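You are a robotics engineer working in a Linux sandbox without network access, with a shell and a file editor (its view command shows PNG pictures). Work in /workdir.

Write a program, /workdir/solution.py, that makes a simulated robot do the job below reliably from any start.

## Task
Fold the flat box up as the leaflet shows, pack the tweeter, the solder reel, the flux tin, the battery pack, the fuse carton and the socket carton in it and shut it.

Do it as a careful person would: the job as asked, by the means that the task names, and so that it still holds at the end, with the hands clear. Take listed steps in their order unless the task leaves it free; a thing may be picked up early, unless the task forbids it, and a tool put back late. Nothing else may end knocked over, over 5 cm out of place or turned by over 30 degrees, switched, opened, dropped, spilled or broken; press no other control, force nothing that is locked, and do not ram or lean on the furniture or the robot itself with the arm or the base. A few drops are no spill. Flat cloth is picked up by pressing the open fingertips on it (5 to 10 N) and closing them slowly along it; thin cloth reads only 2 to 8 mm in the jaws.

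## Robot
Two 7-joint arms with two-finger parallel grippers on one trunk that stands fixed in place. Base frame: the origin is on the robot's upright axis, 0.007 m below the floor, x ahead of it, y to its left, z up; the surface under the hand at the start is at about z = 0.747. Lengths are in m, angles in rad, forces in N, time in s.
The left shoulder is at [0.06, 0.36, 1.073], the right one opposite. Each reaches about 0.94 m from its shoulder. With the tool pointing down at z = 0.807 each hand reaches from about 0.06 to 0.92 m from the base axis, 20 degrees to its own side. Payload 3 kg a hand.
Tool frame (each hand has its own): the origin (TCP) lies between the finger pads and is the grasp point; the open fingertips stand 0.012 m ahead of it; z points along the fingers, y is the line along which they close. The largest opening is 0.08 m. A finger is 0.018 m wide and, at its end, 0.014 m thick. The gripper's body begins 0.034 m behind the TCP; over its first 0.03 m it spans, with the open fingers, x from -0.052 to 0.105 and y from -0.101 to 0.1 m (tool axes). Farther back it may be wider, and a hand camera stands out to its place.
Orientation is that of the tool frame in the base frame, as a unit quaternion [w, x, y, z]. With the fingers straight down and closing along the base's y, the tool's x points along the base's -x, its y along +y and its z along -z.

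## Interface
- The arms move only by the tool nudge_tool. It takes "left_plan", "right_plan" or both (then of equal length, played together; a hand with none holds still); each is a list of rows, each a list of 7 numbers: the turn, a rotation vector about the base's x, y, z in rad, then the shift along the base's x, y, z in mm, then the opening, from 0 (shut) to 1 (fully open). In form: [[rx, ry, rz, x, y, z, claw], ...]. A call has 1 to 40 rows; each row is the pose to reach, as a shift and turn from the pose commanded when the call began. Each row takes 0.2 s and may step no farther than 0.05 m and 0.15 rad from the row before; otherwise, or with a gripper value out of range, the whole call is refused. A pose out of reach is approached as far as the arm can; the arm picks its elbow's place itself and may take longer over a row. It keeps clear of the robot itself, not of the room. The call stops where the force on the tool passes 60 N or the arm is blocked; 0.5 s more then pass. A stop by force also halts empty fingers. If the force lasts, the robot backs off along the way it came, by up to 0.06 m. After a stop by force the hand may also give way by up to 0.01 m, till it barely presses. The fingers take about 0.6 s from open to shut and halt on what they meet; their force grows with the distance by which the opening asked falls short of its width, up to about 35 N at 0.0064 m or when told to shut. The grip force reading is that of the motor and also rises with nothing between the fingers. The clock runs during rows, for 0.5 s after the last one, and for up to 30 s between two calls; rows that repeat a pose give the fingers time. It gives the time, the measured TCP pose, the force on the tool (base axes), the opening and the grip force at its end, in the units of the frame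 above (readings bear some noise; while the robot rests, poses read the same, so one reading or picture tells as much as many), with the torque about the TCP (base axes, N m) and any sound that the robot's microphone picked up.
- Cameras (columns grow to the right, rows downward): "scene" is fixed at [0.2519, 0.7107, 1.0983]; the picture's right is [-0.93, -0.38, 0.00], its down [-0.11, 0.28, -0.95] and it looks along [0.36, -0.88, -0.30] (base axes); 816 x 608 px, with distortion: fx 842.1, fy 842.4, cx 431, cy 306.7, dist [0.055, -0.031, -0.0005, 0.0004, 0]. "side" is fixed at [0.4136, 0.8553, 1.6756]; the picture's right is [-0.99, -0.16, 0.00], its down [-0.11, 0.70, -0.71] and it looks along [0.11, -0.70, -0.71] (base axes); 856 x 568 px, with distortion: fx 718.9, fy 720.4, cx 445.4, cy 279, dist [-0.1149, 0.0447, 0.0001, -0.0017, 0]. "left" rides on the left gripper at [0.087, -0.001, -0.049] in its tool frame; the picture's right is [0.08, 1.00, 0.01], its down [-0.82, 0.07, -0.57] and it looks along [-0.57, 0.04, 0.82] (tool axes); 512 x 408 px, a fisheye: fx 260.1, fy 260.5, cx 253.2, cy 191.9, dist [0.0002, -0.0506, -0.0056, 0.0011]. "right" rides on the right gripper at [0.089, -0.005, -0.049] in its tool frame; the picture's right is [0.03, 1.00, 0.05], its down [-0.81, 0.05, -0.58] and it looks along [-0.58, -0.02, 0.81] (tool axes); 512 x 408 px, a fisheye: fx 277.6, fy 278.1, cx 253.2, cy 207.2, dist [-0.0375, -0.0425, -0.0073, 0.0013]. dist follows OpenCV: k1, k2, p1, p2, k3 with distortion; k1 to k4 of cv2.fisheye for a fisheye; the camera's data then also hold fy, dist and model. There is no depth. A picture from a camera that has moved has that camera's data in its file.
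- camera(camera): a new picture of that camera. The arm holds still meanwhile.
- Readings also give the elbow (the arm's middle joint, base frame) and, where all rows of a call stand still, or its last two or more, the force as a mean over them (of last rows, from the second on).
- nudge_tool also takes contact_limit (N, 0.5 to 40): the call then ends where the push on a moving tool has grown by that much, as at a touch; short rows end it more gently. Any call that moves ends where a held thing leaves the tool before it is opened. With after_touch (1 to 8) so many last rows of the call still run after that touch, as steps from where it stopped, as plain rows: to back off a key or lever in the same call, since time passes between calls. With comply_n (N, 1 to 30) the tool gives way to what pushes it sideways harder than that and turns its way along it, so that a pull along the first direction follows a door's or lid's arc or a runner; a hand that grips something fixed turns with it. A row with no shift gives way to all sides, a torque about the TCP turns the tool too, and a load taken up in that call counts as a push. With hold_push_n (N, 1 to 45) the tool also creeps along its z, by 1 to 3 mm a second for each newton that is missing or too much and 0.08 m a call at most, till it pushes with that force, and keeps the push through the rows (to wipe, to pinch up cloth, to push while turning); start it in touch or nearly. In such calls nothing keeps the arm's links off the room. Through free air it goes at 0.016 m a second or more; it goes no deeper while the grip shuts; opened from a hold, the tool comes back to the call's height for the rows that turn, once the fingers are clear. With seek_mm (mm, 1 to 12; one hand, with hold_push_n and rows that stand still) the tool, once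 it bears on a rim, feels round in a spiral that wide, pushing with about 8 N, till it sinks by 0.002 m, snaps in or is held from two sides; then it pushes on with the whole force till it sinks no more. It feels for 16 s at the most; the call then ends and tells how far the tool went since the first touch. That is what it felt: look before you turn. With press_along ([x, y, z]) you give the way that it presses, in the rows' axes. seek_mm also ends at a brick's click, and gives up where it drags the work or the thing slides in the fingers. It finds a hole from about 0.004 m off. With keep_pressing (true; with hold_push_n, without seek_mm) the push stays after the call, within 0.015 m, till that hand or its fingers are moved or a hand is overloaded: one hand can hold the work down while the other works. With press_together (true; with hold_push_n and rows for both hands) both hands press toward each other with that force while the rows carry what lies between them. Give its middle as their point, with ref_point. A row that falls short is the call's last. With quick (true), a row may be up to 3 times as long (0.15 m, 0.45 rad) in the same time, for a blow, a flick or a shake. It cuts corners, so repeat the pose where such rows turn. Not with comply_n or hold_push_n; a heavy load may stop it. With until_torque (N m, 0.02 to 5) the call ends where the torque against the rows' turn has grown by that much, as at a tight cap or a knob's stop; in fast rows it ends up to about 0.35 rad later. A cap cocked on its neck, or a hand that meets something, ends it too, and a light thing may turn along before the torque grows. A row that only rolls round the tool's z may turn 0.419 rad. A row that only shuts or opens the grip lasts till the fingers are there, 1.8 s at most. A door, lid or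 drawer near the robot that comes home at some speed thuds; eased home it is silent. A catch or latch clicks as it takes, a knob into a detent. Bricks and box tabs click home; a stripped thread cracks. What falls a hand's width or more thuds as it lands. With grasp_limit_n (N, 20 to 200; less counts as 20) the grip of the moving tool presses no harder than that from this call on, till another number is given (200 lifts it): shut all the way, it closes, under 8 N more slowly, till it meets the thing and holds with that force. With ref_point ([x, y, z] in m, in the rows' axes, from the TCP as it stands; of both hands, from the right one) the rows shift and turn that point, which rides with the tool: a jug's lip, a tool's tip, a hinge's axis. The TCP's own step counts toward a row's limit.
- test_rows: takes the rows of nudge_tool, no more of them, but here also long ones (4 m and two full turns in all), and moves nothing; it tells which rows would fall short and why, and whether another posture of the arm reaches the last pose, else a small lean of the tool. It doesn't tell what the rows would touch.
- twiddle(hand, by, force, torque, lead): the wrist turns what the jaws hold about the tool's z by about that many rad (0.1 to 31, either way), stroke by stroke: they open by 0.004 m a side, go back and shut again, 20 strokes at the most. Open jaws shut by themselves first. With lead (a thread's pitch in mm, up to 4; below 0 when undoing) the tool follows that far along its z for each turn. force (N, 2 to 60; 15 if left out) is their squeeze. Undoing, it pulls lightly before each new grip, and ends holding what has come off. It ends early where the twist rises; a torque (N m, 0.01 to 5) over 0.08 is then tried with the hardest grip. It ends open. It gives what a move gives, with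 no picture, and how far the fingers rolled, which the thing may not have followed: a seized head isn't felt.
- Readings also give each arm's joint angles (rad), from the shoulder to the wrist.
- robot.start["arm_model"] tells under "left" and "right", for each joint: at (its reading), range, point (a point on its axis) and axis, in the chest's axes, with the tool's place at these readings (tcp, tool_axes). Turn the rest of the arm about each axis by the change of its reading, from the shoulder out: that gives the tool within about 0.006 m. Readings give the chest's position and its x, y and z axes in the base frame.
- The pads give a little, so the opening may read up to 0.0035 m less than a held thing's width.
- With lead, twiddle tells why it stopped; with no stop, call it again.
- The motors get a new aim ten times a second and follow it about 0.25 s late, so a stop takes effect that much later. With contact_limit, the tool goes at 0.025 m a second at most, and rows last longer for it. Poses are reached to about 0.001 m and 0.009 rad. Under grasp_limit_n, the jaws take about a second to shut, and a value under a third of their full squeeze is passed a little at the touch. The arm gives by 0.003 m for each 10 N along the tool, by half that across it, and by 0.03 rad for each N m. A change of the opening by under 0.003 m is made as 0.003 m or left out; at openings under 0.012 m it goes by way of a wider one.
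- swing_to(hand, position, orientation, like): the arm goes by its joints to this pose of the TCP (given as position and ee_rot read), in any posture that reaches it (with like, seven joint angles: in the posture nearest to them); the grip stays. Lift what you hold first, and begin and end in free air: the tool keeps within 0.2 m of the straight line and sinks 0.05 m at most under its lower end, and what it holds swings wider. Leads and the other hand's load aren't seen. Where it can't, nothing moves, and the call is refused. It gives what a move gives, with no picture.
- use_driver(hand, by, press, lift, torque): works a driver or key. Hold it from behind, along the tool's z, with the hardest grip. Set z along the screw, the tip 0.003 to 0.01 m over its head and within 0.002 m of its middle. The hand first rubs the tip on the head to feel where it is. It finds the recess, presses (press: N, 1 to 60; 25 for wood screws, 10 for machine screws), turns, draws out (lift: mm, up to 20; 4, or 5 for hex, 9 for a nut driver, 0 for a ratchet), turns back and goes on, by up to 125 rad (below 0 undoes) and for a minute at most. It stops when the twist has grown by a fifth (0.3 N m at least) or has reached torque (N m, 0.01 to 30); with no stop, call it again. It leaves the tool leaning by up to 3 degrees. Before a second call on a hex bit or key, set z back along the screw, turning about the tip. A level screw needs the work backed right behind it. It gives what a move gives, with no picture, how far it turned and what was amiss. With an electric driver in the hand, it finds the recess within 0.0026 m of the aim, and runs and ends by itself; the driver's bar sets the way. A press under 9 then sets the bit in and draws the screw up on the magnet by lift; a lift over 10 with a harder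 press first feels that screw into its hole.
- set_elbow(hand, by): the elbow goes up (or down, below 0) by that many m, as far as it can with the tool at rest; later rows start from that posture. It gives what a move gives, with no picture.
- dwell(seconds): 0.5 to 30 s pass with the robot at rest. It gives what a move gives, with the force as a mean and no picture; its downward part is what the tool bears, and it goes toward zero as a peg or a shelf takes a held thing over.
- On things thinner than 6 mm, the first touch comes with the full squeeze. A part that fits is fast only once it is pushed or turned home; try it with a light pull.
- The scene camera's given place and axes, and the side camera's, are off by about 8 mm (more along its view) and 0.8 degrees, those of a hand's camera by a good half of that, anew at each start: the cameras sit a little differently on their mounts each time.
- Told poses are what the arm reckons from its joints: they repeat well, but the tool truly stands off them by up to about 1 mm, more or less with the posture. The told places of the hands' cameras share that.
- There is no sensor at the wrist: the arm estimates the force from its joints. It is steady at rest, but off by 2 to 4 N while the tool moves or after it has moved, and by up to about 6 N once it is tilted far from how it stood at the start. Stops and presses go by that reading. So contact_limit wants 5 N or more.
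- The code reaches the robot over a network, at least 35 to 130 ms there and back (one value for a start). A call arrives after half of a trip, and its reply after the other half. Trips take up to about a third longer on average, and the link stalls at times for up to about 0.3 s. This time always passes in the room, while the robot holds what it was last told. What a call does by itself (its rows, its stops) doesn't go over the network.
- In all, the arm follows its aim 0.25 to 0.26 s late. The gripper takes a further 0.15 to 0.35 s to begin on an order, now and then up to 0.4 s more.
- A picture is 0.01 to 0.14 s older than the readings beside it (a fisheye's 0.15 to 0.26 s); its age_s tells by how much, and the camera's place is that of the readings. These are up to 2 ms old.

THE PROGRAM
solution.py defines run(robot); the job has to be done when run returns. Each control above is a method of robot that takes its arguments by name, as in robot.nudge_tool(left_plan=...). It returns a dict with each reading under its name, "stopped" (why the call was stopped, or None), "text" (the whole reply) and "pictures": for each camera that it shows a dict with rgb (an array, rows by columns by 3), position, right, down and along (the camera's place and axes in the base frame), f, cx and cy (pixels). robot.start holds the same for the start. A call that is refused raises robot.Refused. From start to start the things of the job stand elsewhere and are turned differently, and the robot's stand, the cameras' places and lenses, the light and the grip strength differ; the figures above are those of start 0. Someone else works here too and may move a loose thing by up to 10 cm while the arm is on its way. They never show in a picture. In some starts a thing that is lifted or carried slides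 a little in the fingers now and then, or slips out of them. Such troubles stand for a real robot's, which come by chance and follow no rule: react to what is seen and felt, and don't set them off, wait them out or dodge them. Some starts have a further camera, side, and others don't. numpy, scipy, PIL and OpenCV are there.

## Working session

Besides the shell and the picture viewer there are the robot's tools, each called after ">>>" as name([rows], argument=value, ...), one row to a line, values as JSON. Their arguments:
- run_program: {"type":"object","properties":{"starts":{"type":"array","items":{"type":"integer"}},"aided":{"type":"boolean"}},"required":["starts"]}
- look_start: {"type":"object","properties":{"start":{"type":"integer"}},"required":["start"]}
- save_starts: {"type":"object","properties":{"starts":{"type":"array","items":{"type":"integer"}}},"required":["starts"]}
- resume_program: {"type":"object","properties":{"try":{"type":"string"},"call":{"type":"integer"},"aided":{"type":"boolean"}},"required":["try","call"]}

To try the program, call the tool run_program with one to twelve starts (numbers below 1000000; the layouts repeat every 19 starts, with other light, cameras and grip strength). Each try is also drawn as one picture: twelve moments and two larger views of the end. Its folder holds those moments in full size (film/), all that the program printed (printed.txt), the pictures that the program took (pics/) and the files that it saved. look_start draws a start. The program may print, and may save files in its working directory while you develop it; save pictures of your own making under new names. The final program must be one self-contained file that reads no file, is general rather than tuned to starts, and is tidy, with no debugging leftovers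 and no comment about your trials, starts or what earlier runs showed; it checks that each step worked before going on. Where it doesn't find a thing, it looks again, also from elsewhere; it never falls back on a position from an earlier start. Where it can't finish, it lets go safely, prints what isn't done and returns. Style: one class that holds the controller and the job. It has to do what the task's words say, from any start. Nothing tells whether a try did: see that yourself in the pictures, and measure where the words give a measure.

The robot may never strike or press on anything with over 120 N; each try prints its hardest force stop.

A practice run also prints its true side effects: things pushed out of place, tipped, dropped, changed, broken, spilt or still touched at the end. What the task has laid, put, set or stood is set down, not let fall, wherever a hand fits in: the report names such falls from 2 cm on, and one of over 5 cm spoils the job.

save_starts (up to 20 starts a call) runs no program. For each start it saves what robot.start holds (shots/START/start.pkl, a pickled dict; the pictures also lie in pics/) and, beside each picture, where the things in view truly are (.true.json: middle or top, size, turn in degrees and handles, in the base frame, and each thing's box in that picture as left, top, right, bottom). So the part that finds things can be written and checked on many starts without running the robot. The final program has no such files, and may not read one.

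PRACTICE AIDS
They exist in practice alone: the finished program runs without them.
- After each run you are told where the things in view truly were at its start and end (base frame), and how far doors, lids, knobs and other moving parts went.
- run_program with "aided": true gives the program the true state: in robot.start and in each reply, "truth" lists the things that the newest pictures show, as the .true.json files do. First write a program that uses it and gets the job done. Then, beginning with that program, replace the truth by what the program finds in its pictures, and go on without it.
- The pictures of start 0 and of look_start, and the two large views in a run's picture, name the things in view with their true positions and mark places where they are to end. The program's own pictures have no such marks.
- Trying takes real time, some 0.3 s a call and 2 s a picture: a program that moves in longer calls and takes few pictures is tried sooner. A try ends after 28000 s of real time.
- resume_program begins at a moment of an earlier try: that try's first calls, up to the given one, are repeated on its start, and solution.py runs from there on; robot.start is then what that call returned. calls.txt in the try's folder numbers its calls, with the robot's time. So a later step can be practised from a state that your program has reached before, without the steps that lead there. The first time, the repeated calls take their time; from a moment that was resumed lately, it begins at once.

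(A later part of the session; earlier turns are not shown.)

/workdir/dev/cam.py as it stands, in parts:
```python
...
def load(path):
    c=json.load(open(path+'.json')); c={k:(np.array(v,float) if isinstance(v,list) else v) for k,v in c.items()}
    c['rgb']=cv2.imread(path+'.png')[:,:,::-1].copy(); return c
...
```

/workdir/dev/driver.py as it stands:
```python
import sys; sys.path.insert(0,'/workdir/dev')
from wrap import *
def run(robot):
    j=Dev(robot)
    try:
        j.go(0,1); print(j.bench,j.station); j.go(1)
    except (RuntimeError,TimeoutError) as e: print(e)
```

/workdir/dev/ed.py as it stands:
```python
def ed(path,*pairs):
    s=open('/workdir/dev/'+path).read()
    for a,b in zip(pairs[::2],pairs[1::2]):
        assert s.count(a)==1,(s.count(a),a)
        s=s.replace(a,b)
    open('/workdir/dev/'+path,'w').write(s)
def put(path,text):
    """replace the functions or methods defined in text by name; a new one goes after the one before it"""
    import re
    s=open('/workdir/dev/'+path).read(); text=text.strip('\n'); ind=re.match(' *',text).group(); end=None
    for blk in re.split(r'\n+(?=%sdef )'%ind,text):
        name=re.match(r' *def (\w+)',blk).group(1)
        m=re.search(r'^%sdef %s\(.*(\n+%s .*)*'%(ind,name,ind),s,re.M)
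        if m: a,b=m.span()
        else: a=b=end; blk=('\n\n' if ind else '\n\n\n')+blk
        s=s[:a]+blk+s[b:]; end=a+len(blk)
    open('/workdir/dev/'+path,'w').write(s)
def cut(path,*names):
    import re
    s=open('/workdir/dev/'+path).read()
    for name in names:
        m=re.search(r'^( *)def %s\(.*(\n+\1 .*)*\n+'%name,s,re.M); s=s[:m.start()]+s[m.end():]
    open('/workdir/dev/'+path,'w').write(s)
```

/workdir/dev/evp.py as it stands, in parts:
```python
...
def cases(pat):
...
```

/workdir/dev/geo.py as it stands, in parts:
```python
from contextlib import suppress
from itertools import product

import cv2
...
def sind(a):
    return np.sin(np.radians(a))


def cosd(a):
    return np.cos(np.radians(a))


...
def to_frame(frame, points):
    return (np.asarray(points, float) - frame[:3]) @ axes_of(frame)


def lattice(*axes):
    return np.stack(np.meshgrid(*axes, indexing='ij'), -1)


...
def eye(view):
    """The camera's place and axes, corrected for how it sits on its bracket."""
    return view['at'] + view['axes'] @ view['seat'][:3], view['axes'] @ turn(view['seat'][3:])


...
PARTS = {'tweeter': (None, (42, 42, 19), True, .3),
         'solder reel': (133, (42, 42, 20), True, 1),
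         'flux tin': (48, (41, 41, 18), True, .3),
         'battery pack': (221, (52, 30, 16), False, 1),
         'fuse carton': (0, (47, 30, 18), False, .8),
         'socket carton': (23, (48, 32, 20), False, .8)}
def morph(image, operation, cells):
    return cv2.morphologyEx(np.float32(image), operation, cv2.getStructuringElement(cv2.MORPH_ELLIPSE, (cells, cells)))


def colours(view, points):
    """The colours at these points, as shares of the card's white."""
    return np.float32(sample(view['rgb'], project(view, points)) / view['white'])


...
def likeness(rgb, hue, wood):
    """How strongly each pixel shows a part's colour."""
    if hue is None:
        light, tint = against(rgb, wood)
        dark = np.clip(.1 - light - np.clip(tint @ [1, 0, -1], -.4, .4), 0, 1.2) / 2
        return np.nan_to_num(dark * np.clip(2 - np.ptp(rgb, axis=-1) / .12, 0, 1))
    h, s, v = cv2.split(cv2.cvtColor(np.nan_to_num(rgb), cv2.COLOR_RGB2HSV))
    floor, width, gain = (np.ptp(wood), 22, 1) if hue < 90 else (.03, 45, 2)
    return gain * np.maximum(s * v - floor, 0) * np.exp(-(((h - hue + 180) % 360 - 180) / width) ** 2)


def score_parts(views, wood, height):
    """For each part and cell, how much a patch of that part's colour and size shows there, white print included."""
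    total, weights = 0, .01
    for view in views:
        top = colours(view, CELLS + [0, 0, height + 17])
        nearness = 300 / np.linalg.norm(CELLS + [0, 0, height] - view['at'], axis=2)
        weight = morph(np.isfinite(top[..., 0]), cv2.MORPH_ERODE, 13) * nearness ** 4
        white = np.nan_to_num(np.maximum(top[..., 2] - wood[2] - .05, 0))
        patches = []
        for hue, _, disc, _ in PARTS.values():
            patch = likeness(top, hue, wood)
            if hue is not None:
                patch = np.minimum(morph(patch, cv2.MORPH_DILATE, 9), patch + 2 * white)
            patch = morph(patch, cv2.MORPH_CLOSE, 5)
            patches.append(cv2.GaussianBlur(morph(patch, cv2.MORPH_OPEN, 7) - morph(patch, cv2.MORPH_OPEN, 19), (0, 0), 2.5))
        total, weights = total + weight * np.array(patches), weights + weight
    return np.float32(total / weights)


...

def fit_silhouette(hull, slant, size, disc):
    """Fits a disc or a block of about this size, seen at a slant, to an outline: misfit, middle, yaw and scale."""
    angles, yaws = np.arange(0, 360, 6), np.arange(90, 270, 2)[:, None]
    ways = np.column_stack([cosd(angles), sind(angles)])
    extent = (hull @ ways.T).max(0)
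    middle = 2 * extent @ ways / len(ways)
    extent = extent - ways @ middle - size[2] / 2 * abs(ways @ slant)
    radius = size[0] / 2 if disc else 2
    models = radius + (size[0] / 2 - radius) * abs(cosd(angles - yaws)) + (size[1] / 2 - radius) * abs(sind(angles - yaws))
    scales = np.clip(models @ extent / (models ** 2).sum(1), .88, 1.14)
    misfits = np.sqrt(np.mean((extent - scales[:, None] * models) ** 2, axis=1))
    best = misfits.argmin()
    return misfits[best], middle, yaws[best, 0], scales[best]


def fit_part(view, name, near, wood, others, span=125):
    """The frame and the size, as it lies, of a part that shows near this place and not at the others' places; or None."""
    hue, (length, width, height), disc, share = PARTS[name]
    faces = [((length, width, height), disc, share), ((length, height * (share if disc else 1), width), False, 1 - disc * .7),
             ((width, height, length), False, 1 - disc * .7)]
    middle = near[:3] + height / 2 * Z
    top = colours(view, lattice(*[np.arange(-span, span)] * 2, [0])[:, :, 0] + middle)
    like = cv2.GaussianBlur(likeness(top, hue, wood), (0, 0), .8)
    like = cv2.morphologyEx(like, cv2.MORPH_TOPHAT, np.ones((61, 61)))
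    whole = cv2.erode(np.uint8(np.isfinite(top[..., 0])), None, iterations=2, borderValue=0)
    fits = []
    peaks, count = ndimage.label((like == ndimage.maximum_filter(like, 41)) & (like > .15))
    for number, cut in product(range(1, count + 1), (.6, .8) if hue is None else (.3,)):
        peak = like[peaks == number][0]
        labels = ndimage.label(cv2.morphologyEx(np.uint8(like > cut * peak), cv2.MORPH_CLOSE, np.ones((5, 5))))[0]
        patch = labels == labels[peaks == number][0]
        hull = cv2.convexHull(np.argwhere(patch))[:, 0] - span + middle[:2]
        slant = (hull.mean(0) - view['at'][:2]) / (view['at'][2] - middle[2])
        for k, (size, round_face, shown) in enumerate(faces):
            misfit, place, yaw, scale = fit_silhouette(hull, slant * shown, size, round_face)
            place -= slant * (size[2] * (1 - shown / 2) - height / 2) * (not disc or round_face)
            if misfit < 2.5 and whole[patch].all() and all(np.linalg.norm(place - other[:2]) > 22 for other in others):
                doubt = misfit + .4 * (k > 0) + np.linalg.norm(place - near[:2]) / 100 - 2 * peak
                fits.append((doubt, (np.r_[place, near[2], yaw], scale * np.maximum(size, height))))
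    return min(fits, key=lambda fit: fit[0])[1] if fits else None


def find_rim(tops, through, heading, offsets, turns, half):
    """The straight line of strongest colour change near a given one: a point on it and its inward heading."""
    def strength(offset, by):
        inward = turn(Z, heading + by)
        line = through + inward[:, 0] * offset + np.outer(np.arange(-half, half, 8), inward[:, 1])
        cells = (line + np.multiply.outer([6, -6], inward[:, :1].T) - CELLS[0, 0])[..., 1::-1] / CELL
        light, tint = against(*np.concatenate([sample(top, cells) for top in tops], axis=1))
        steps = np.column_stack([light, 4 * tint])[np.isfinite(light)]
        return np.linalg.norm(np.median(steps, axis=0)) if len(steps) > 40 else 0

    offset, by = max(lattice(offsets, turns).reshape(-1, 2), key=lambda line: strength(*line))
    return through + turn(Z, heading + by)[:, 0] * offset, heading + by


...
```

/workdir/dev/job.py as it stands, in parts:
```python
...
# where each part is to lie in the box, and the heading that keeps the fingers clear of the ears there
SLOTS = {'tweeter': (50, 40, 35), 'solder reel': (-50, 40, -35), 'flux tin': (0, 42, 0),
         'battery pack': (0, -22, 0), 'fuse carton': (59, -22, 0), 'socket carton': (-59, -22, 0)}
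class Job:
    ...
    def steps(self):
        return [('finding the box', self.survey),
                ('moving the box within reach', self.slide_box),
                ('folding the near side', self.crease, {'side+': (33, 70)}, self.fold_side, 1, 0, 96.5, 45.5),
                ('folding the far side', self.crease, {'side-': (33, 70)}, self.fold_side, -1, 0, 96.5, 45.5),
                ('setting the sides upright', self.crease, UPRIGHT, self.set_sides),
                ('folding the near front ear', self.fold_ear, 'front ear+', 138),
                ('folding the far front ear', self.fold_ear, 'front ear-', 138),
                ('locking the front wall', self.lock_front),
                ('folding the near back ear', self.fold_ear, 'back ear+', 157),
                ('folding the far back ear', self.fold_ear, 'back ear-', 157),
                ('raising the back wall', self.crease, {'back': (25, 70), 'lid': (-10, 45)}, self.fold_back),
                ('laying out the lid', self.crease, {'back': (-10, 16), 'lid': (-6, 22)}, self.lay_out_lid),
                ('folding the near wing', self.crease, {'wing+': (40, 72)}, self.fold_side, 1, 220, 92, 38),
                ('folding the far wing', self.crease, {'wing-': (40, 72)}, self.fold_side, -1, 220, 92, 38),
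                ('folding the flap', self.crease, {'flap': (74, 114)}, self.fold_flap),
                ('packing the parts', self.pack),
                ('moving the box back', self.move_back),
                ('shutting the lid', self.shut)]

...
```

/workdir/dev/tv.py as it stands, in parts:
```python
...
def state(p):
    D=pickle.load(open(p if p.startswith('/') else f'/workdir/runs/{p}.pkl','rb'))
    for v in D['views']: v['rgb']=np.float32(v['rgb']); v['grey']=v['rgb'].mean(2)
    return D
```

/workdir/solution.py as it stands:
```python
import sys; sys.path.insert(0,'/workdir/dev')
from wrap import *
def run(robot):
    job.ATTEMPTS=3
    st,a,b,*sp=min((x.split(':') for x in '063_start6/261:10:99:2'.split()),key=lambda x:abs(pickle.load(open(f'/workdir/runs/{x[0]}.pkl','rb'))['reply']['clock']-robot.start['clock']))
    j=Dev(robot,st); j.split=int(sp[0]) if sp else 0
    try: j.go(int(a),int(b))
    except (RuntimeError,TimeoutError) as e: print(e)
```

```bash
cd /workdir/dev; cut -c1-150 ../runs/073_start6/rep.txt; ./L 073_start6 274 300 | grep "fold_back" | sed 's/l\[-\?[01] -78 22\] f\[[^]]*\] g9//; s/ [a-z_]*:/ /' | grep "=" | cut -c1-120| tail -12; ls ../runs/073_start6/c5* ../runs/073_start6/c6* | tr '\n' ' '| sed 's/..\/runs\/073_start6//g'
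```

```text
297 497s #10 0.92 b[0. 0. 1.] y-0 li=10/13 ba=36/34
319 534s #11 0.96 b[-0. 2. 1.] y0 li=3/4 ba=3/2
358 593s #12 0.92 b[0. 2. 1.] y0 w+=52/51
434 714s #13 0.89 b[1. 1. 1.] y0 w-=56/55
482 791s #14 0.90 b[0. 0. 1.] y0 fl=95/77 ba=6/2
  ! 543 lower ['stopped in row 5 (left hand): the force on the tool changed by as much as was asked; the c']
614 979s #15 0.00 b[ 0. -0. 1.] y1 
278 695 l[-0 -80 22] f[-0 -1 2] g9 b[-0 -0 7] y0 t4 li=8 ba=14
279 695  b[-0 1 1] y0 li=10 ba=12
281 696  r[-100 277 102] f[1 1 1] b[-1 0 1] y0 li=21 fl=2 ba=16
282 696  r[-100 232 155] f[0 1 1] b[-1 0 2] y0 t1 li=25 ba=30
283 696  r[-100 173 192] f[1 1 0] b[-1 0 2] y0 t1 ba=46
284 696  r[-100 111 211] f[2 0 2] b[-1 0 2] y0 t1 ba=63
285 696  r[-100 46 209] f[2 -0 2] b[-1 0 2] y0 ba=81
286 696  r[-100 15 201] f[0 0 2] b[-1 0 1] y0 ba=90
287 697  r[-100 47 210] f[2 -1 2] b[-1 0 1] y0 li=21 ba=85
288 697  r[-100 111 211] f[-0 -0 2] b[-1 0 1] y0 li=18 ba=70
289 697  r[-100 173 192] f[1 -1 2] b[-1 0 1] y0 li=14 ba=56
290 697  r[-100 232 155] f[1 -2 2] b[-1 0 1] y0 li=11 ba=41
/c511.pkl /c516.pkl /c519.pkl /c540.pkl /c547.pkl /c551.pkl /c554.pkl /c575.pkl /c578.pkl /c595.pkl /c613.pkl 
```

```bash
cd /workdir/dev; awk '$1>=508&&$1<=614' ../runs/073_start6/log.txt | grep -v "tuck_el" | cut -d' ' -f1,3- | sed 's/ g80//g; s/\[ /[/g; s/ b\[.*//; s/:[0-9]*//' | grep -v "^[0-9]* close_up\|hover" | awk '!/carry/ || NR%4==0' | cut -c1-100; python - <<'E'
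import pickle,numpy as np
np.set_printoptions(suppress=True,precision=0)
for n in (519,540,547):
    D=pickle.load(open(f'../runs/073_start6/c{n}.pkl','rb')); print(n,{k[:4]:(v[0][[0,1]],v[1]) for k,v in D['parts'].items() if k in('tweeter','battery pack')},np.array(D['T']['tweeter']['centre'])*1000)
E
P=../runs/073_start6/pics; ls $P/*.png | tail -22 | sed 's/.*pics.//' | tr '\n' ' '
```

```text
510 look_from r[37 24 130] f[2 -1 0]
513 look_from l[-16 12 130] f[-0 1 2]
518 look_from r[36 26 130] f[1 -1 1]
520 look_from l[3 -265 320] f[-1 0 2] r[-45 332 320] f[1 -1 -0]
528 look_from l[-149 -248 300] f[-1 -0 -0] r[-193 291 299] f[1 1 0]
533 look_from l[-78 -141 270] f[-1 -1 1] r[-105 198 270] f[1 0 1]
538 look_from l[-340 -485 130] f[-1 1 2]
542 lower l[-347 -494 33] f[-1 1 1] g39
543 lower l[-347 -495 24] f[-1 1 2] g39
544 rise l[-347 -495 110] f[-0 -1 2] g49 r[-36 375 250] f[-0 -0 1]
546 look_from l[-338 -491 129] f[-3 -0 1]
549 look_from l[-16 13 129] f[-1 -1 -0]
553 look_from r[37 25 129] f[1 -2 2]
555 look_from l[2 -266 320] f[1 -1 1] r[-45 333 320] f[1 -1 0]
563 look_from l[-150 -248 300] f[1 0 1] r[-192 291 301] f[-0 1 0]
568 look_from l[-78 -142 270] f[-0 -0 1] r[-105 197 270] f[2 -0 1]
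573 look_from l[-342 -478 129] f[-0 0 1]
577 look_from l[-321 -388 130] f[1 0 1]
579 look_from l[3 -266 320] f[-0 -2 1] r[-45 332 321] f[1 -1 0]
584 look_from l[-150 -248 300] f[-0 -1 0] r[-192 290 300] f[1 -0 1]
589 look_from l[-78 -142 270] f[-1 0 1] r[-105 197 271] f[2 -1 0]
594 look_from l[-341 -482 130] f[-0 1 2]
596 look_from l[3 -266 320] f[-1 -1 2] r[-45 332 321] f[1 -0 -0]
600 look_from l[-150 -247 299] f[2 1 1] r[-192 290 300] f[0 -1 0]
605 look_from l[-77 -142 270] f[1 -1 1] r[-104 197 270] f[1 0 1]
610 look_from l[-135 -42 130] f[-2 0 1]
614 rise l[-135 -42 130] f[-1 -1 1] r[-35 375 250] f[1 -1 0]
519 {'batt': (array([665., 286.]), array([49., 28., 15.])), 'twee': (array([380.,  -3.]), array([43., 43., 19.]))} [379.  -2. 764.]
540 {'batt': (array([665., 286.]), array([49., 28., 15.])), 'twee': (array([816., 492.]), array([56, 56, 23]))} [379.  -2. 764.]
547 {'batt': (array([665., 286.]), array([49., 28., 15.])), 'twee': (array([816., 500.]), array([37., 17., 37.]))} [379.  -2. 764.]
614_left.png 615_right.png 622_left.png 623_right.png 627_left.png 628_right.png 632_left.png 636_left.png 639_left.png 640_right.png 644_left.png 645_right.png 649_left.png 650_right.png 654_left.png 656_left.png 657_right.png 660_left.png 661_right.png 665_left.png 666_right.png 670_left.png 
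```

```bash
cd /workdir/dev; cat > pv.py <<'E'
import sys,pickle,warnings; warnings.simplefilter('ignore')
from job import *
ims=[]
for a in sys.argv[2:]:
    D=pickle.load(open(f'../runs/{a}.pkl','rb')); v=D['views'][0]; v['rgb']=np.float32(v['rgb']); name=[n for n in PARTS if sys.argv[1] in n][0]
    near=D['parts'].get(name,[D['box']])[0]; top=colours(v,lattice(*[np.arange(-135,135)]*2,[0])[:,:,0]+near[:3]+10*Z)
    like=cv2.GaussianBlur(likeness(top,PARTS[name][0],D['wood']),(0,0),.8); th=cv2.morphologyEx(like,cv2.MORPH_TOPHAT,np.ones((61,61)))
    print(a,fit_part(v,name,near,D['wood'],[],135),np.array(D['T'][name]['centre'])*1000,th.max())
    ims.append(np.hstack([np.nan_to_num(top)[...,::-1]*220,np.dstack([th*400]*3)]))
cv2.imwrite('a.png',cv2.resize(np.hstack(ims).clip(0,255),None,fx=1.2,fy=1.2))
E
python pv.py twee 073_start6/c519 073_start6/c516
```

```text
073_start6/c519 None [379.  -2. 764.] 0.5999996063829223
073_start6/c516 (array([379.7903504 ,  -2.68874815, 750.05660431,  90.        ]), array([43.10031712, 43.10031712, 19.49776251])) [379.  -2. 764.] 0.6000000000000002[ WARN:0@0.428] global loadsave.cpp:1063 imwrite_ Unsupported depth image for selected encoder is fallbacked to CV_8U.
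```

View /workdir/dev/a.png

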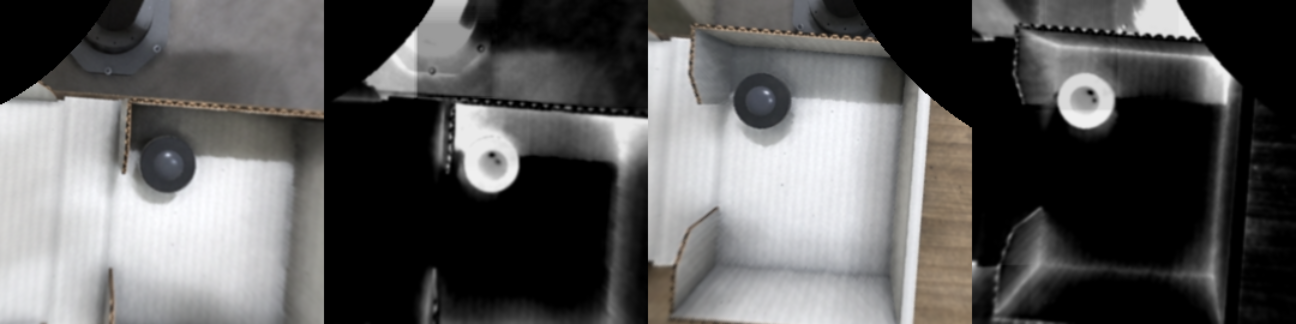

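```bash
cd /workdir/dev; cat evp.py; ls ../runs/*/c*.pkl | wc -l
```

```text
from tv import *
import re
def cases(pat):
    for f in sorted(sum([glob.glob(f'/workdir/runs/{p}/c*.pkl') for p in pat],[])):
        D=state(f); v=D['views'][0]; at,ax=eye(v); c=at+ax[:,2]*(D['box'][2]-at[2])/ax[2,2]
        for name in PARTS:
            t=D['T'].get(name)
            if not t: continue
            p=np.array(t['centre'])*1000
            if np.linalg.norm((p-c*.8-at*.2)[:2])>95 or not np.isfinite(sample(v['grey'],project(v,p+lattice([-20,20],[-20,20],[0])[:,:,0]))).all(): continue
            yield f[14:-4],D,v,name,t,p
if __name__=='__main__':
    S={}
    for f,D,v,name,t,p in cases(sys.argv[1:]):
        others=[np.array(u['centre'])*1000 for k,u in D['T'].items() if k in PARTS and k!=name]
        inbox=(abs(to_frame(D['box'],p)[:2])<[96,81]).all()
        r=fit_part(v,name,np.r_[p[:2]+[8,-6],D['box'][2]],D['wood'],others,135)
        e=None if r is None else np.r_[np.linalg.norm(r[0][:2]-p[:2]),r[1][1]-1000*min(t['size'][:2]),0 if PARTS[name][2] else (r[0][3]-t['yaw']+90)%180-90]
        S.setdefault((name,bool(inbox)),[]).append((f,e))
    for k,v in sorted(S.items()):
        E=np.array([e for f,e in v if e is not None and e[0]<5]).reshape(-1,3)
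        print(k,len(v),E.mean(0),abs(E).max(0,initial=0),[(f,e if e is None else e.round()) for f,e in v if e is None or e[0]>=4 or abs(e[1])>6 or abs(e[2])>10][:4],sum(e is None for f,e in v))
165
```

```bash
cd /workdir/dev; python evp.py '06*' '07*' 2>&1 | grep tweeter | cut -c1-300; python - <<'E'
from ed import *
ed('geo.py',"-.4, .4), 0, 1.2) / 2","-.4, .4), 0, 3) / 2",
"patch = likeness(top, hue, wood)\n            if hue is not None:\n","patch = likeness(top, hue, wood)\n            if hue is None:\n                patch = np.minimum(patch, .6)\n            else:\n",
"(.6, .8) if hue is None","(.4, .5, .6, .7, .8) if hue is None","- 2 * peak","- 2 * min(peak, .6)")
ed('job.py',"'tweeter': (50, 40, 35), 'solder reel': (-50, 40, -35), 'flux tin': (0, 42, 0)","'tweeter': (0, 42, 0), 'solder reel': (-50, 40, -35), 'flux tin': (50, 40, 35)",
"{'flap': (74, 114)}","{'flap': (62, 125)}")
E
python evp.py '06*' '07*' 2>&1 | cut -c1-300
```

```text
('tweeter', False) 25 [ 1.5 -0.9  0. ] [3.1 2.  0. ] [] 0
('tweeter', True) 18 [ 1.7 -0.7  0. ] [3.  1.2 0. ] [('063_start18/c509', array([ 99., -18.,   0.])), ('066_start18/c707', None), ('073_start6/c511', None), ('073_start6/c519', None)] 4
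('battery pack', False) 13 [ 2.  -2.7 -0.5] [4.  4.5 3. ] [('060_start13/c70', array([ 4., -2.,  1.]))] 0
('battery pack', True) 9 [ 2.2 -2.4  1.2] [4.5 3.6 3. ] [('063_start18/c590', array([ 5., -4.,  3.])), ('066_start18/c707', None)] 1
('flux tin', False) 29 [1.7 1.3 0. ] [3.2 2.3 0. ] [] 0
('flux tin', True) 9 [2.4 1.1 0. ] [3.3 1.2 0. ] [('066_start18/c707', None)] 1
('fuse carton', False) 24 [ 2.4 -1.3 -0.6] [3.6 2.1 3. ] [] 0
('fuse carton', True) 5 [ 2.1 -0.1  1. ] [3.9 0.8 3. ] [('066_start18/c707', None)] 1
('socket carton', False) 16 [2.5 0.6 0.4] [4.7 0.8 2. ] [('060_start18/c30', array([5., 1., 0.])), ('060_start18/c379', array([5., 1., 2.])), ('062_start18/c31', array([4., 1., 0.])), ('062_start6/c57', array([ 4., -0.,  2.]))] 0
('socket carton', True) 5 [4.  0.2 1.5] [4.3 0.2 2. ] [('060_start18/c396', array([ 7., -2.,  1.])), ('063_start18/c615', array([4., 0., 2.])), ('063_start18/c618', array([ 7., -2.,  2.])), ('066_start18/c707', None)] 1
('solder reel', False) 20 [ 3.  -1.4  0. ] [4.6 2.5 0. ] [('060_start18/c27', array([ 5., -1.,  0.])), ('060_start18/c295', array([ 4., -1.,  0.])), ('062_start18/c28', array([ 4., -1.,  0.])), ('063_start18/c27', array([ 5., -1.,  0.]))] 0
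('solder reel', True) 11 [4.2 0.1 0. ] [4.9 0.6 0. ] [('060_start18/c309', array([ 6., -0.,  0.])), ('060_start18/c330', array([ 8., -2.,  0.])), ('060_start18/c351', array([5., 0., 0.])), ('060_start18/c396', array([ 5., -1.,  0.]))] 1
('tweeter', False) 25 [ 1.4 -1.   0. ] [3.1 2.  0. ] [] 0
('tweeter', True) 18 [ 1.7 -0.6  0. ] [2.9 1.5 0. ] [('063_start18/c509', array([ 99., -18.,   0.])), ('066_start18/c707', array([ 69., -19.,   0.])), ('073_start6/c511', None), ('073_start6/c519', array([ 30., -27.,   0.]))] 1
```

```bash
cd /workdir/dev; cat > /tmp/q.py <<'E'
from evp import *
for f,D,v,name,t,p in cases(['06*','07*','05*']):
    if name!='tweeter': continue
    ring=lambda r,z:np.nanmedian(colours(v,np.array([[p+[r*cosd(a),r*sind(a),z] for a in range(0,360,10)]]))[0],axis=0)
    inbox=(abs(to_frame(D['box'],p)[:2])<[96,81]).all()
    sh=colours(v,np.array([[p+[30*cosd(a),30*sind(a),0] for a in range(0,360,10)]]))[0]; sh=sh[np.nanargmin(sh.sum(1))]
    if (f.split('/')[0],inbox) not in globals().setdefault('seen',set()) or 'c51' in f: seen.add((f.split('/')[0],inbox)); print(f,inbox,(ring(17,5)*100).round(),(sh*100).round(),(D['wood']*100).round(),t.get('tilt'))
E
PYTHONPATH=. python /tmp/q.py; python - <<'E'
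import json,glob,collections
C=collections.Counter()
for d in glob.glob('/workdir/shots/*'):
    T={}
    for f in glob.glob(d+'/pics/*.true.json'):
        J=json.load(open(f)); J=J if isinstance(J,list) else J.get('things',J)
        for t in J: T[t['name']]=t
    for n,t in T.items():
        if n in('tweeter','solder reel','flux tin','battery pack','fuse carton','socket carton'): C[n,t.get('tilt')]+=1
print(C)
E
```

```text
Counter({('tweeter', 0): 39, ('solder reel', 0): 39, ('flux tin', 0): 39, ('battery pack', 0): 39, ('fuse carton', 0): 39, ('socket carton', 0): 39})Traceback (most recent call last):
  File "/tmp/q.py", line 1, in <module>
    from evp import *
  File "/workdir/dev/evp.py", line 1, in <module>
    from tv import *
  File "/workdir/dev/tv.py", line 2, in <module>
    from geo import *
  File "/workdir/dev/geo.py", line 4, in <module>
    import cv2
ModuleNotFoundError: No module named 'cv2'
```

```bash
cd /workdir/dev; cp /tmp/q.py q.py; python q.py
```

```text
057_start1/c22 False [21. 21. 21.] [33. 30. 22.] [41. 37. 29.] 0
057_start13/c22 False [20. 20. 20.] [39. 34. 27.] [51. 45. 38.] 0
057_start18/c23 False [25. 25. 27.] [46. 38. 38.] [49. 41. 40.] 0
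057_start8/c21 False [23. 23. 24.] [41. 36. 31.] [56. 48. 43.] 0
060_start13/c163 False [17. 17. 17.] [34. 29. 23.] [51. 45. 38.] 0
060_start18/c276 False [24. 24. 26.] [44. 37. 36.] [48. 41. 39.] 0
060_start18/c289 True [19. 19. 20.] [63. 62. 61.] [48. 41. 39.] 0
060_start6/c424 False [17. 17. 18.] [26. 21. 16.] [60. 52. 44.] 0
060_start6/c492 True [22. 24. 25.] [36. 38. 39.] [60. 52. 44.] 0
062_start13/c27 False [19. 19. 19.] [37. 32. 27.] [51. 45. 38.] 0
062_start18/c368 False [27. 28. 30.] [50. 42. 41.] [48. 41. 39.] 0
063_start13/c258 False [20. 20. 20.] [38. 33. 27.] [51. 45. 38.] 0
063_start18/c43 False [23. 24. 26.] [43. 36. 36.] [48. 41. 39.] 0
063_start18/c509 True [21. 21. 22.] [20. 19. 17.] [48. 41. 39.] 0
066_start18/c707 True [109. 109. 110.] [58. 59. 61.] [48. 41. 39.] 0
073_start6/c498 False [18. 19. 20.] [29. 25. 20.] [60. 52. 44.] 0
073_start6/c511 True [20. 21. 23.] [13. 13. 12.] [60. 52. 44.] 0
073_start6/c516 True [21. 22. 24.] [33. 34. 36.] [60. 52. 44.] 0
073_start6/c519 True [23. 24. 26.] [19. 19. 17.] [60. 52. 44.] 0
```

```bash
cd /workdir/dev; python - <<'E'
from ed import *
ed('geo.py',"-.4, .4), 0, 3) / 2","-.4, .4), 0, 1.2) / 2",
"            if hue is None:\n                patch = np.minimum(patch, .6)\n            else:\n","            if hue is not None:\n","from itertools import product\n","")
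put('geo.py','''
def fit_silhouette(hull, slant, size, disc):
    PLACE
''') if 0 else None
s=open('geo.py').read(); a=s.index('def fit_part('); b=s.index('def find_rim(')
s=s[:a]+'''def patches(image, least, cut):
    """The strength of each peak, and the patch round it that keeps this share of it."""
    peaks, count = ndimage.label((image == ndimage.maximum_filter(image, 41)) & (image > least))
    for number in range(1, count + 1):
        peak = image[peaks == number][0]
        labels = ndimage.label(cv2.morphologyEx(np.uint8(image > cut * peak), cv2.MORPH_CLOSE, np.ones((5, 5))))[0]
        yield peak, labels == labels[peaks == number][0]


def dark_discs(like, size):
    """Doubt, place, yaw and size of discs. Dark ones merge with shadows, so that a third of the rim may be missing."""
    rims = [np.subtract(*[ndimage.shift(like, (size[0] / 2 + off) * np.array([cosd(a), sind(a)]), order=0, cval=np.nan)
                          for off in (-4, 5)]) for a in range(0, 360, 15)]
    for peak, patch in patches(np.percentile(np.nan_to_num(rims), 35, axis=0), .13, .7):
        yield -2 * peak, np.argwhere(patch).mean(0), 180, np.array(size)


def coloured_shapes(like, camera, size, disc, share):
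    """Doubt, place, yaw and size of the patches that have a part's outline, on whichever face it lies."""
    length, width, height = size
    faces = [(size, disc, share), ((length, height * (share if disc else 1), width), False, 1 - disc * .7),
             ((width, height, length), False, 1 - disc * .7)]
    whole = cv2.erode(np.uint8(np.isfinite(like)), None, iterations=2, borderValue=0)
    like = cv2.morphologyEx(cv2.GaussianBlur(np.nan_to_num(like), (0, 0), .8), cv2.MORPH_TOPHAT, np.ones((61, 61)))
    for peak, patch in patches(like, .15, .3):
        hull = cv2.convexHull(np.argwhere(patch))[:, 0]
        slant = (hull.mean(0) - camera[:2]) / camera[2]
        for k, (lying, round_face, shown) in enumerate(faces):
            misfit, place, yaw, scale = fit_silhouette(hull, slant * shown, lying, round_face)
            place -= slant * (lying[2] * (1 - shown / 2) - height / 2) * (not disc or round_face)
            if misfit < 2.5 and whole[patch].all():
                yield misfit + .4 * (k > 0) - 2 * peak, place, yaw, scale * np.maximum(lying, height)


def fit_part(view, name, near, wood, others, span):
    """The frame and the size, as it lies, of a part that shows near this place and not at the others' places; or None."""
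    hue, size, disc, share = PARTS[name]
    corner = near[:3] + [-span, -span, size[2] / 2]
    top = colours(view, lattice(*[np.arange(2 * span)] * 2, [0])[:, :, 0] + corner)
    like = np.where(np.isnan(top[..., 0]), np.nan, likeness(top, hue, wood))
    shapes = dark_discs(like, size) if hue is None else coloured_shapes(like, view['at'] - corner, size, disc, share)
    fits = [(doubt + np.linalg.norm(place - span) / 100, (np.r_[corner[:2] + place, near[2], yaw], lying))
            for doubt, place, yaw, lying in shapes if all(np.linalg.norm(corner[:2] + place - other[:2]) > 22 for other in others)]
    return min(fits, key=lambda fit: fit[0])[1] if fits else None


'''+s[b:]
open('geo.py','w').write(s)
E
python evp.py '05*' '06*' '07*' 2>&1 | cut -c1-150 | sed 's/array//g'; cat > q.py <<'E'
from evp import *
import geo
# false tweeters: all discs found in every close-up
for f in sorted(glob.glob('/workdir/runs/0[5-7]*/c*.pkl')):
    D=state(f); v=D['views'][0]; at,ax=eye(v); c=at+ax[:,2]*(D['box'][2]-at[2])/ax[2,2]; c=c*.8+at*.2; c[2]=D['box'][2]
    if 'tweeter' not in D['T']: continue
    p=np.array(D['T']['tweeter']['centre'])*1000; corner=c+[-135,-135,9.5]
    top=colours(v,lattice(*[np.arange(270)]*2,[0])[:,:,0]+corner); like=np.where(np.isnan(top[...,0]),np.nan,likeness(top,None,D['wood']))
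    for d,q,_,_ in dark_discs(like,(42,42,19)):
        if np.linalg.norm(q+corner[:2]-p[:2])>8: print('false',f[14:],round(-d/2,2),(q+corner[:2]).round(),[n for n in PARTS if n in D['T'] and np.linalg.norm(np.array(D['T'][n]['centre'][:2])*1000-q-corner[:2])<22])
        else: globals().setdefault('ok',[]).append(-d/2)
print(np.sort(ok)[:6]*100)
E
python q.py | tail -12
```

```text
('battery pack', False) 18 [ 2.1 -2.5 -0.3] [4.  4.5 3. ] [('060_start13/c70', ([ 4., -2.,  1.]))] 0
('battery pack', True) 9 [ 2.2 -2.5  1.2] [4.5 3.7 3. ] [('063_start18/c590', ([ 5., -4.,  3.])), ('066_start18/c707', None)] 1
('flux tin', False) 34 [1.6 1.3 0. ] [3.2 2.3 0. ] [] 0
('flux tin', True) 9 [2.4 1.1 0. ] [3.3 1.2 0. ] [('066_start18/c707', None)] 1
('fuse carton', False) 28 [ 2.5 -1.3 -0.7] [4.1 2.1 3. ] [('057_start1/c38', ([ 4., -2., -2.]))] 0
('fuse carton', True) 5 [ 2.1 -0.1  1. ] [3.9 0.8 3. ] [('066_start18/c707', None)] 1
('socket carton', False) 22 [2.4 0.6 0.3] [4.7 0.9 2. ] [('060_start18/c30', ([5., 1., 0.])), ('060_start18/c379', ([5., 1., 2.])), ('062_st
('socket carton', True) 5 [4.  0.2 1.5] [4.3 0.2 2. ] [('060_start18/c396', ([ 7., -2.,  1.])), ('063_start18/c615', ([4., 0., 2.])), ('063_
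('solder reel', False) 25 [ 3.  -1.3  0. ] [4.6 2.5 0. ] [('059_start18/c27', ([ 5., -1.,  0.])), ('060_start18/c27', ([ 5., -1.,  0.])), ('
('solder reel', True) 11 [4.2 0.  0. ] [4.9 0.6 0. ] [('060_start18/c309', ([ 6., -0.,  0.])), ('060_start18/c330', ([ 8., -2.,  0.])), ('06
('tweeter', False) 36 [2.7 1.8 0. ] [4.8 3.  0. ] [('057_start1/c55', ([5., 3., 0.])), ('057_start1/c68', ([5., 3., 0.])), ('057_start8/c34'
('tweeter', True) 18 [3.9 1.  0. ] [4.9 3.  0. ] [('060_start18/c289', ([6., 3., 0.])), ('060_start18/c351', ([5., 3., 0.])), ('060_start18/
false 060_start6/c43.pkl 0.14 [ 277. -439.] []
false 060_start6/c492.pkl 0.13 [307. -52.] []
false 062_start6/c44.pkl 0.17 [ 277. -438.] []
false 063_start18/c618.pkl 0.23 [431.  86.] []
false 063_start6/c55.pkl 0.17 [ 277. -437.] []
false 073_start6/c511.pkl 0.19 [352. -10.] []
false 073_start6/c511.pkl 0.14 [361. 118.] []
false 073_start6/c519.pkl 0.2 [353. -11.] []
false 073_start6/c519.pkl 0.13 [360. 119.] []
false 073_start6/c554.pkl 0.19 [353. -10.] []
false 073_start6/c554.pkl 0.14 [361. 117.] []
[15.2 24.4 25.1 25.4 26.6 27.1]
```

```bash
cd /workdir/dev; python - <<'E'
from ed import *
s=open('geo.py').read(); a=s.index('def patches('); b=s.index('def find_rim(')
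s=s[:a]+'''def patches(like, dark):
    """The strength of each peak and the patch round it. Dark ones are cut at several levels, and rid of narrow shadows."""
    peaks, count = ndimage.label((like == ndimage.maximum_filter(like, 41)) & (like > .15))
    for number, cut in product(range(1, count + 1), (.5, .65, .8) if dark else (.3,)):
        peak = like[peaks == number][0]
        labels = ndimage.label(cv2.morphologyEx(np.uint8(like > cut * peak), cv2.MORPH_CLOSE, np.ones((5, 5))))[0]
        patch = labels == labels[peaks == number][0]
        labels, pieces = ndimage.label(morph(ndimage.binary_fill_holes(patch), cv2.MORPH_OPEN, 33) if dark else patch)
        yield from ((peak, labels == piece + 1) for piece in range(pieces))


def fit_part(view, name, near, wood, others, span):
    """The frame and the size, as it lies, of a part that shows near this place and not at the others' places; or None."""
    hue, (length, width, height), disc, share = PARTS[name]
    faces = [((length, width, height), disc, share), ((length, height * (share if disc else 1), width), False, 1 - disc * .7),
             ((width, height, length), False, 1 - disc * .7)]
    middle = near[:3] + height / 2 * Z
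    top = colours(view, lattice(*[np.arange(-span, span)] * 2, [0])[:, :, 0] + middle)
    like = cv2.GaussianBlur(likeness(top, hue, wood), (0, 0), .8)
    whole = cv2.erode(np.uint8(np.isfinite(top[..., 0])), None, iterations=2, borderValue=0)
    fits = []
    for peak, patch in patches(cv2.morphologyEx(like, cv2.MORPH_TOPHAT, np.ones((61, 61))), hue is None):
        hull = cv2.convexHull(np.argwhere(patch))[:, 0] - span + middle[:2]
        slant = (hull.mean(0) - view['at'][:2]) / (view['at'][2] - middle[2])
        for k, (size, round_face, shown) in enumerate(faces):
            misfit, place, yaw, scale = fit_silhouette(hull, slant * shown, size, round_face)
            place -= slant * (size[2] * (1 - shown / 2) - height / 2) * (not disc or round_face)
            if misfit < 2.5 and whole[patch].all() and all(np.linalg.norm(place - other[:2]) > 22 for other in others):
                doubt = misfit + .4 * (k > 0) + np.linalg.norm(place - near[:2]) / 100 - 2 * peak
                fits.append((doubt, (np.r_[place, near[2], yaw], scale * np.maximum(size, height))))
    return min(fits, key=lambda fit: fit[0])[1] if fits else None


'''+s[b:]
s=s.replace("from contextlib import suppress\n","from contextlib import suppress\nfrom itertools import product\n")
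open('geo.py','w').write(s)
E
python evp.py '05*' '06*' '07*' 2>&1 | grep twee | cut -c1-350 | sed 's/array//g'
```

```text
('tweeter', False) 36 [ 1.4 -0.4  0. ] [3.4 3.5 0. ] [] 0
('tweeter', True) 18 [ 2.  -0.5  0. ] [4.9 3.9 0. ] [('066_start18/c707', None), ('073_start6/c511', None), ('073_start6/c519', ([5., 4., 0.])), ('073_start6/c554', None)] 3
```

```bash
cd /workdir/dev; cp driver.py ../solution.py; nproc; cat > S <<'E'
#!/bin/bash
# short summary of runs
for d in /workdir/runs/$1*; do echo "== $(basename $d)"; sed 's/ b\[[^]]*\] y-\?[0-9]*//; s/stopped in row [0-9]* //; s/the force on the tool //; s/changed by as much.*/touch/; s/passed its limit at//; s/(the reading.*//; s/ hand)//; s/ [0-9]*s #/ #/' $d/rep.txt | tr -d "[]'" | tr -s ' ' | tr '\n' '|' ; echo; done
E
chmod +x S
```

```text
2
```

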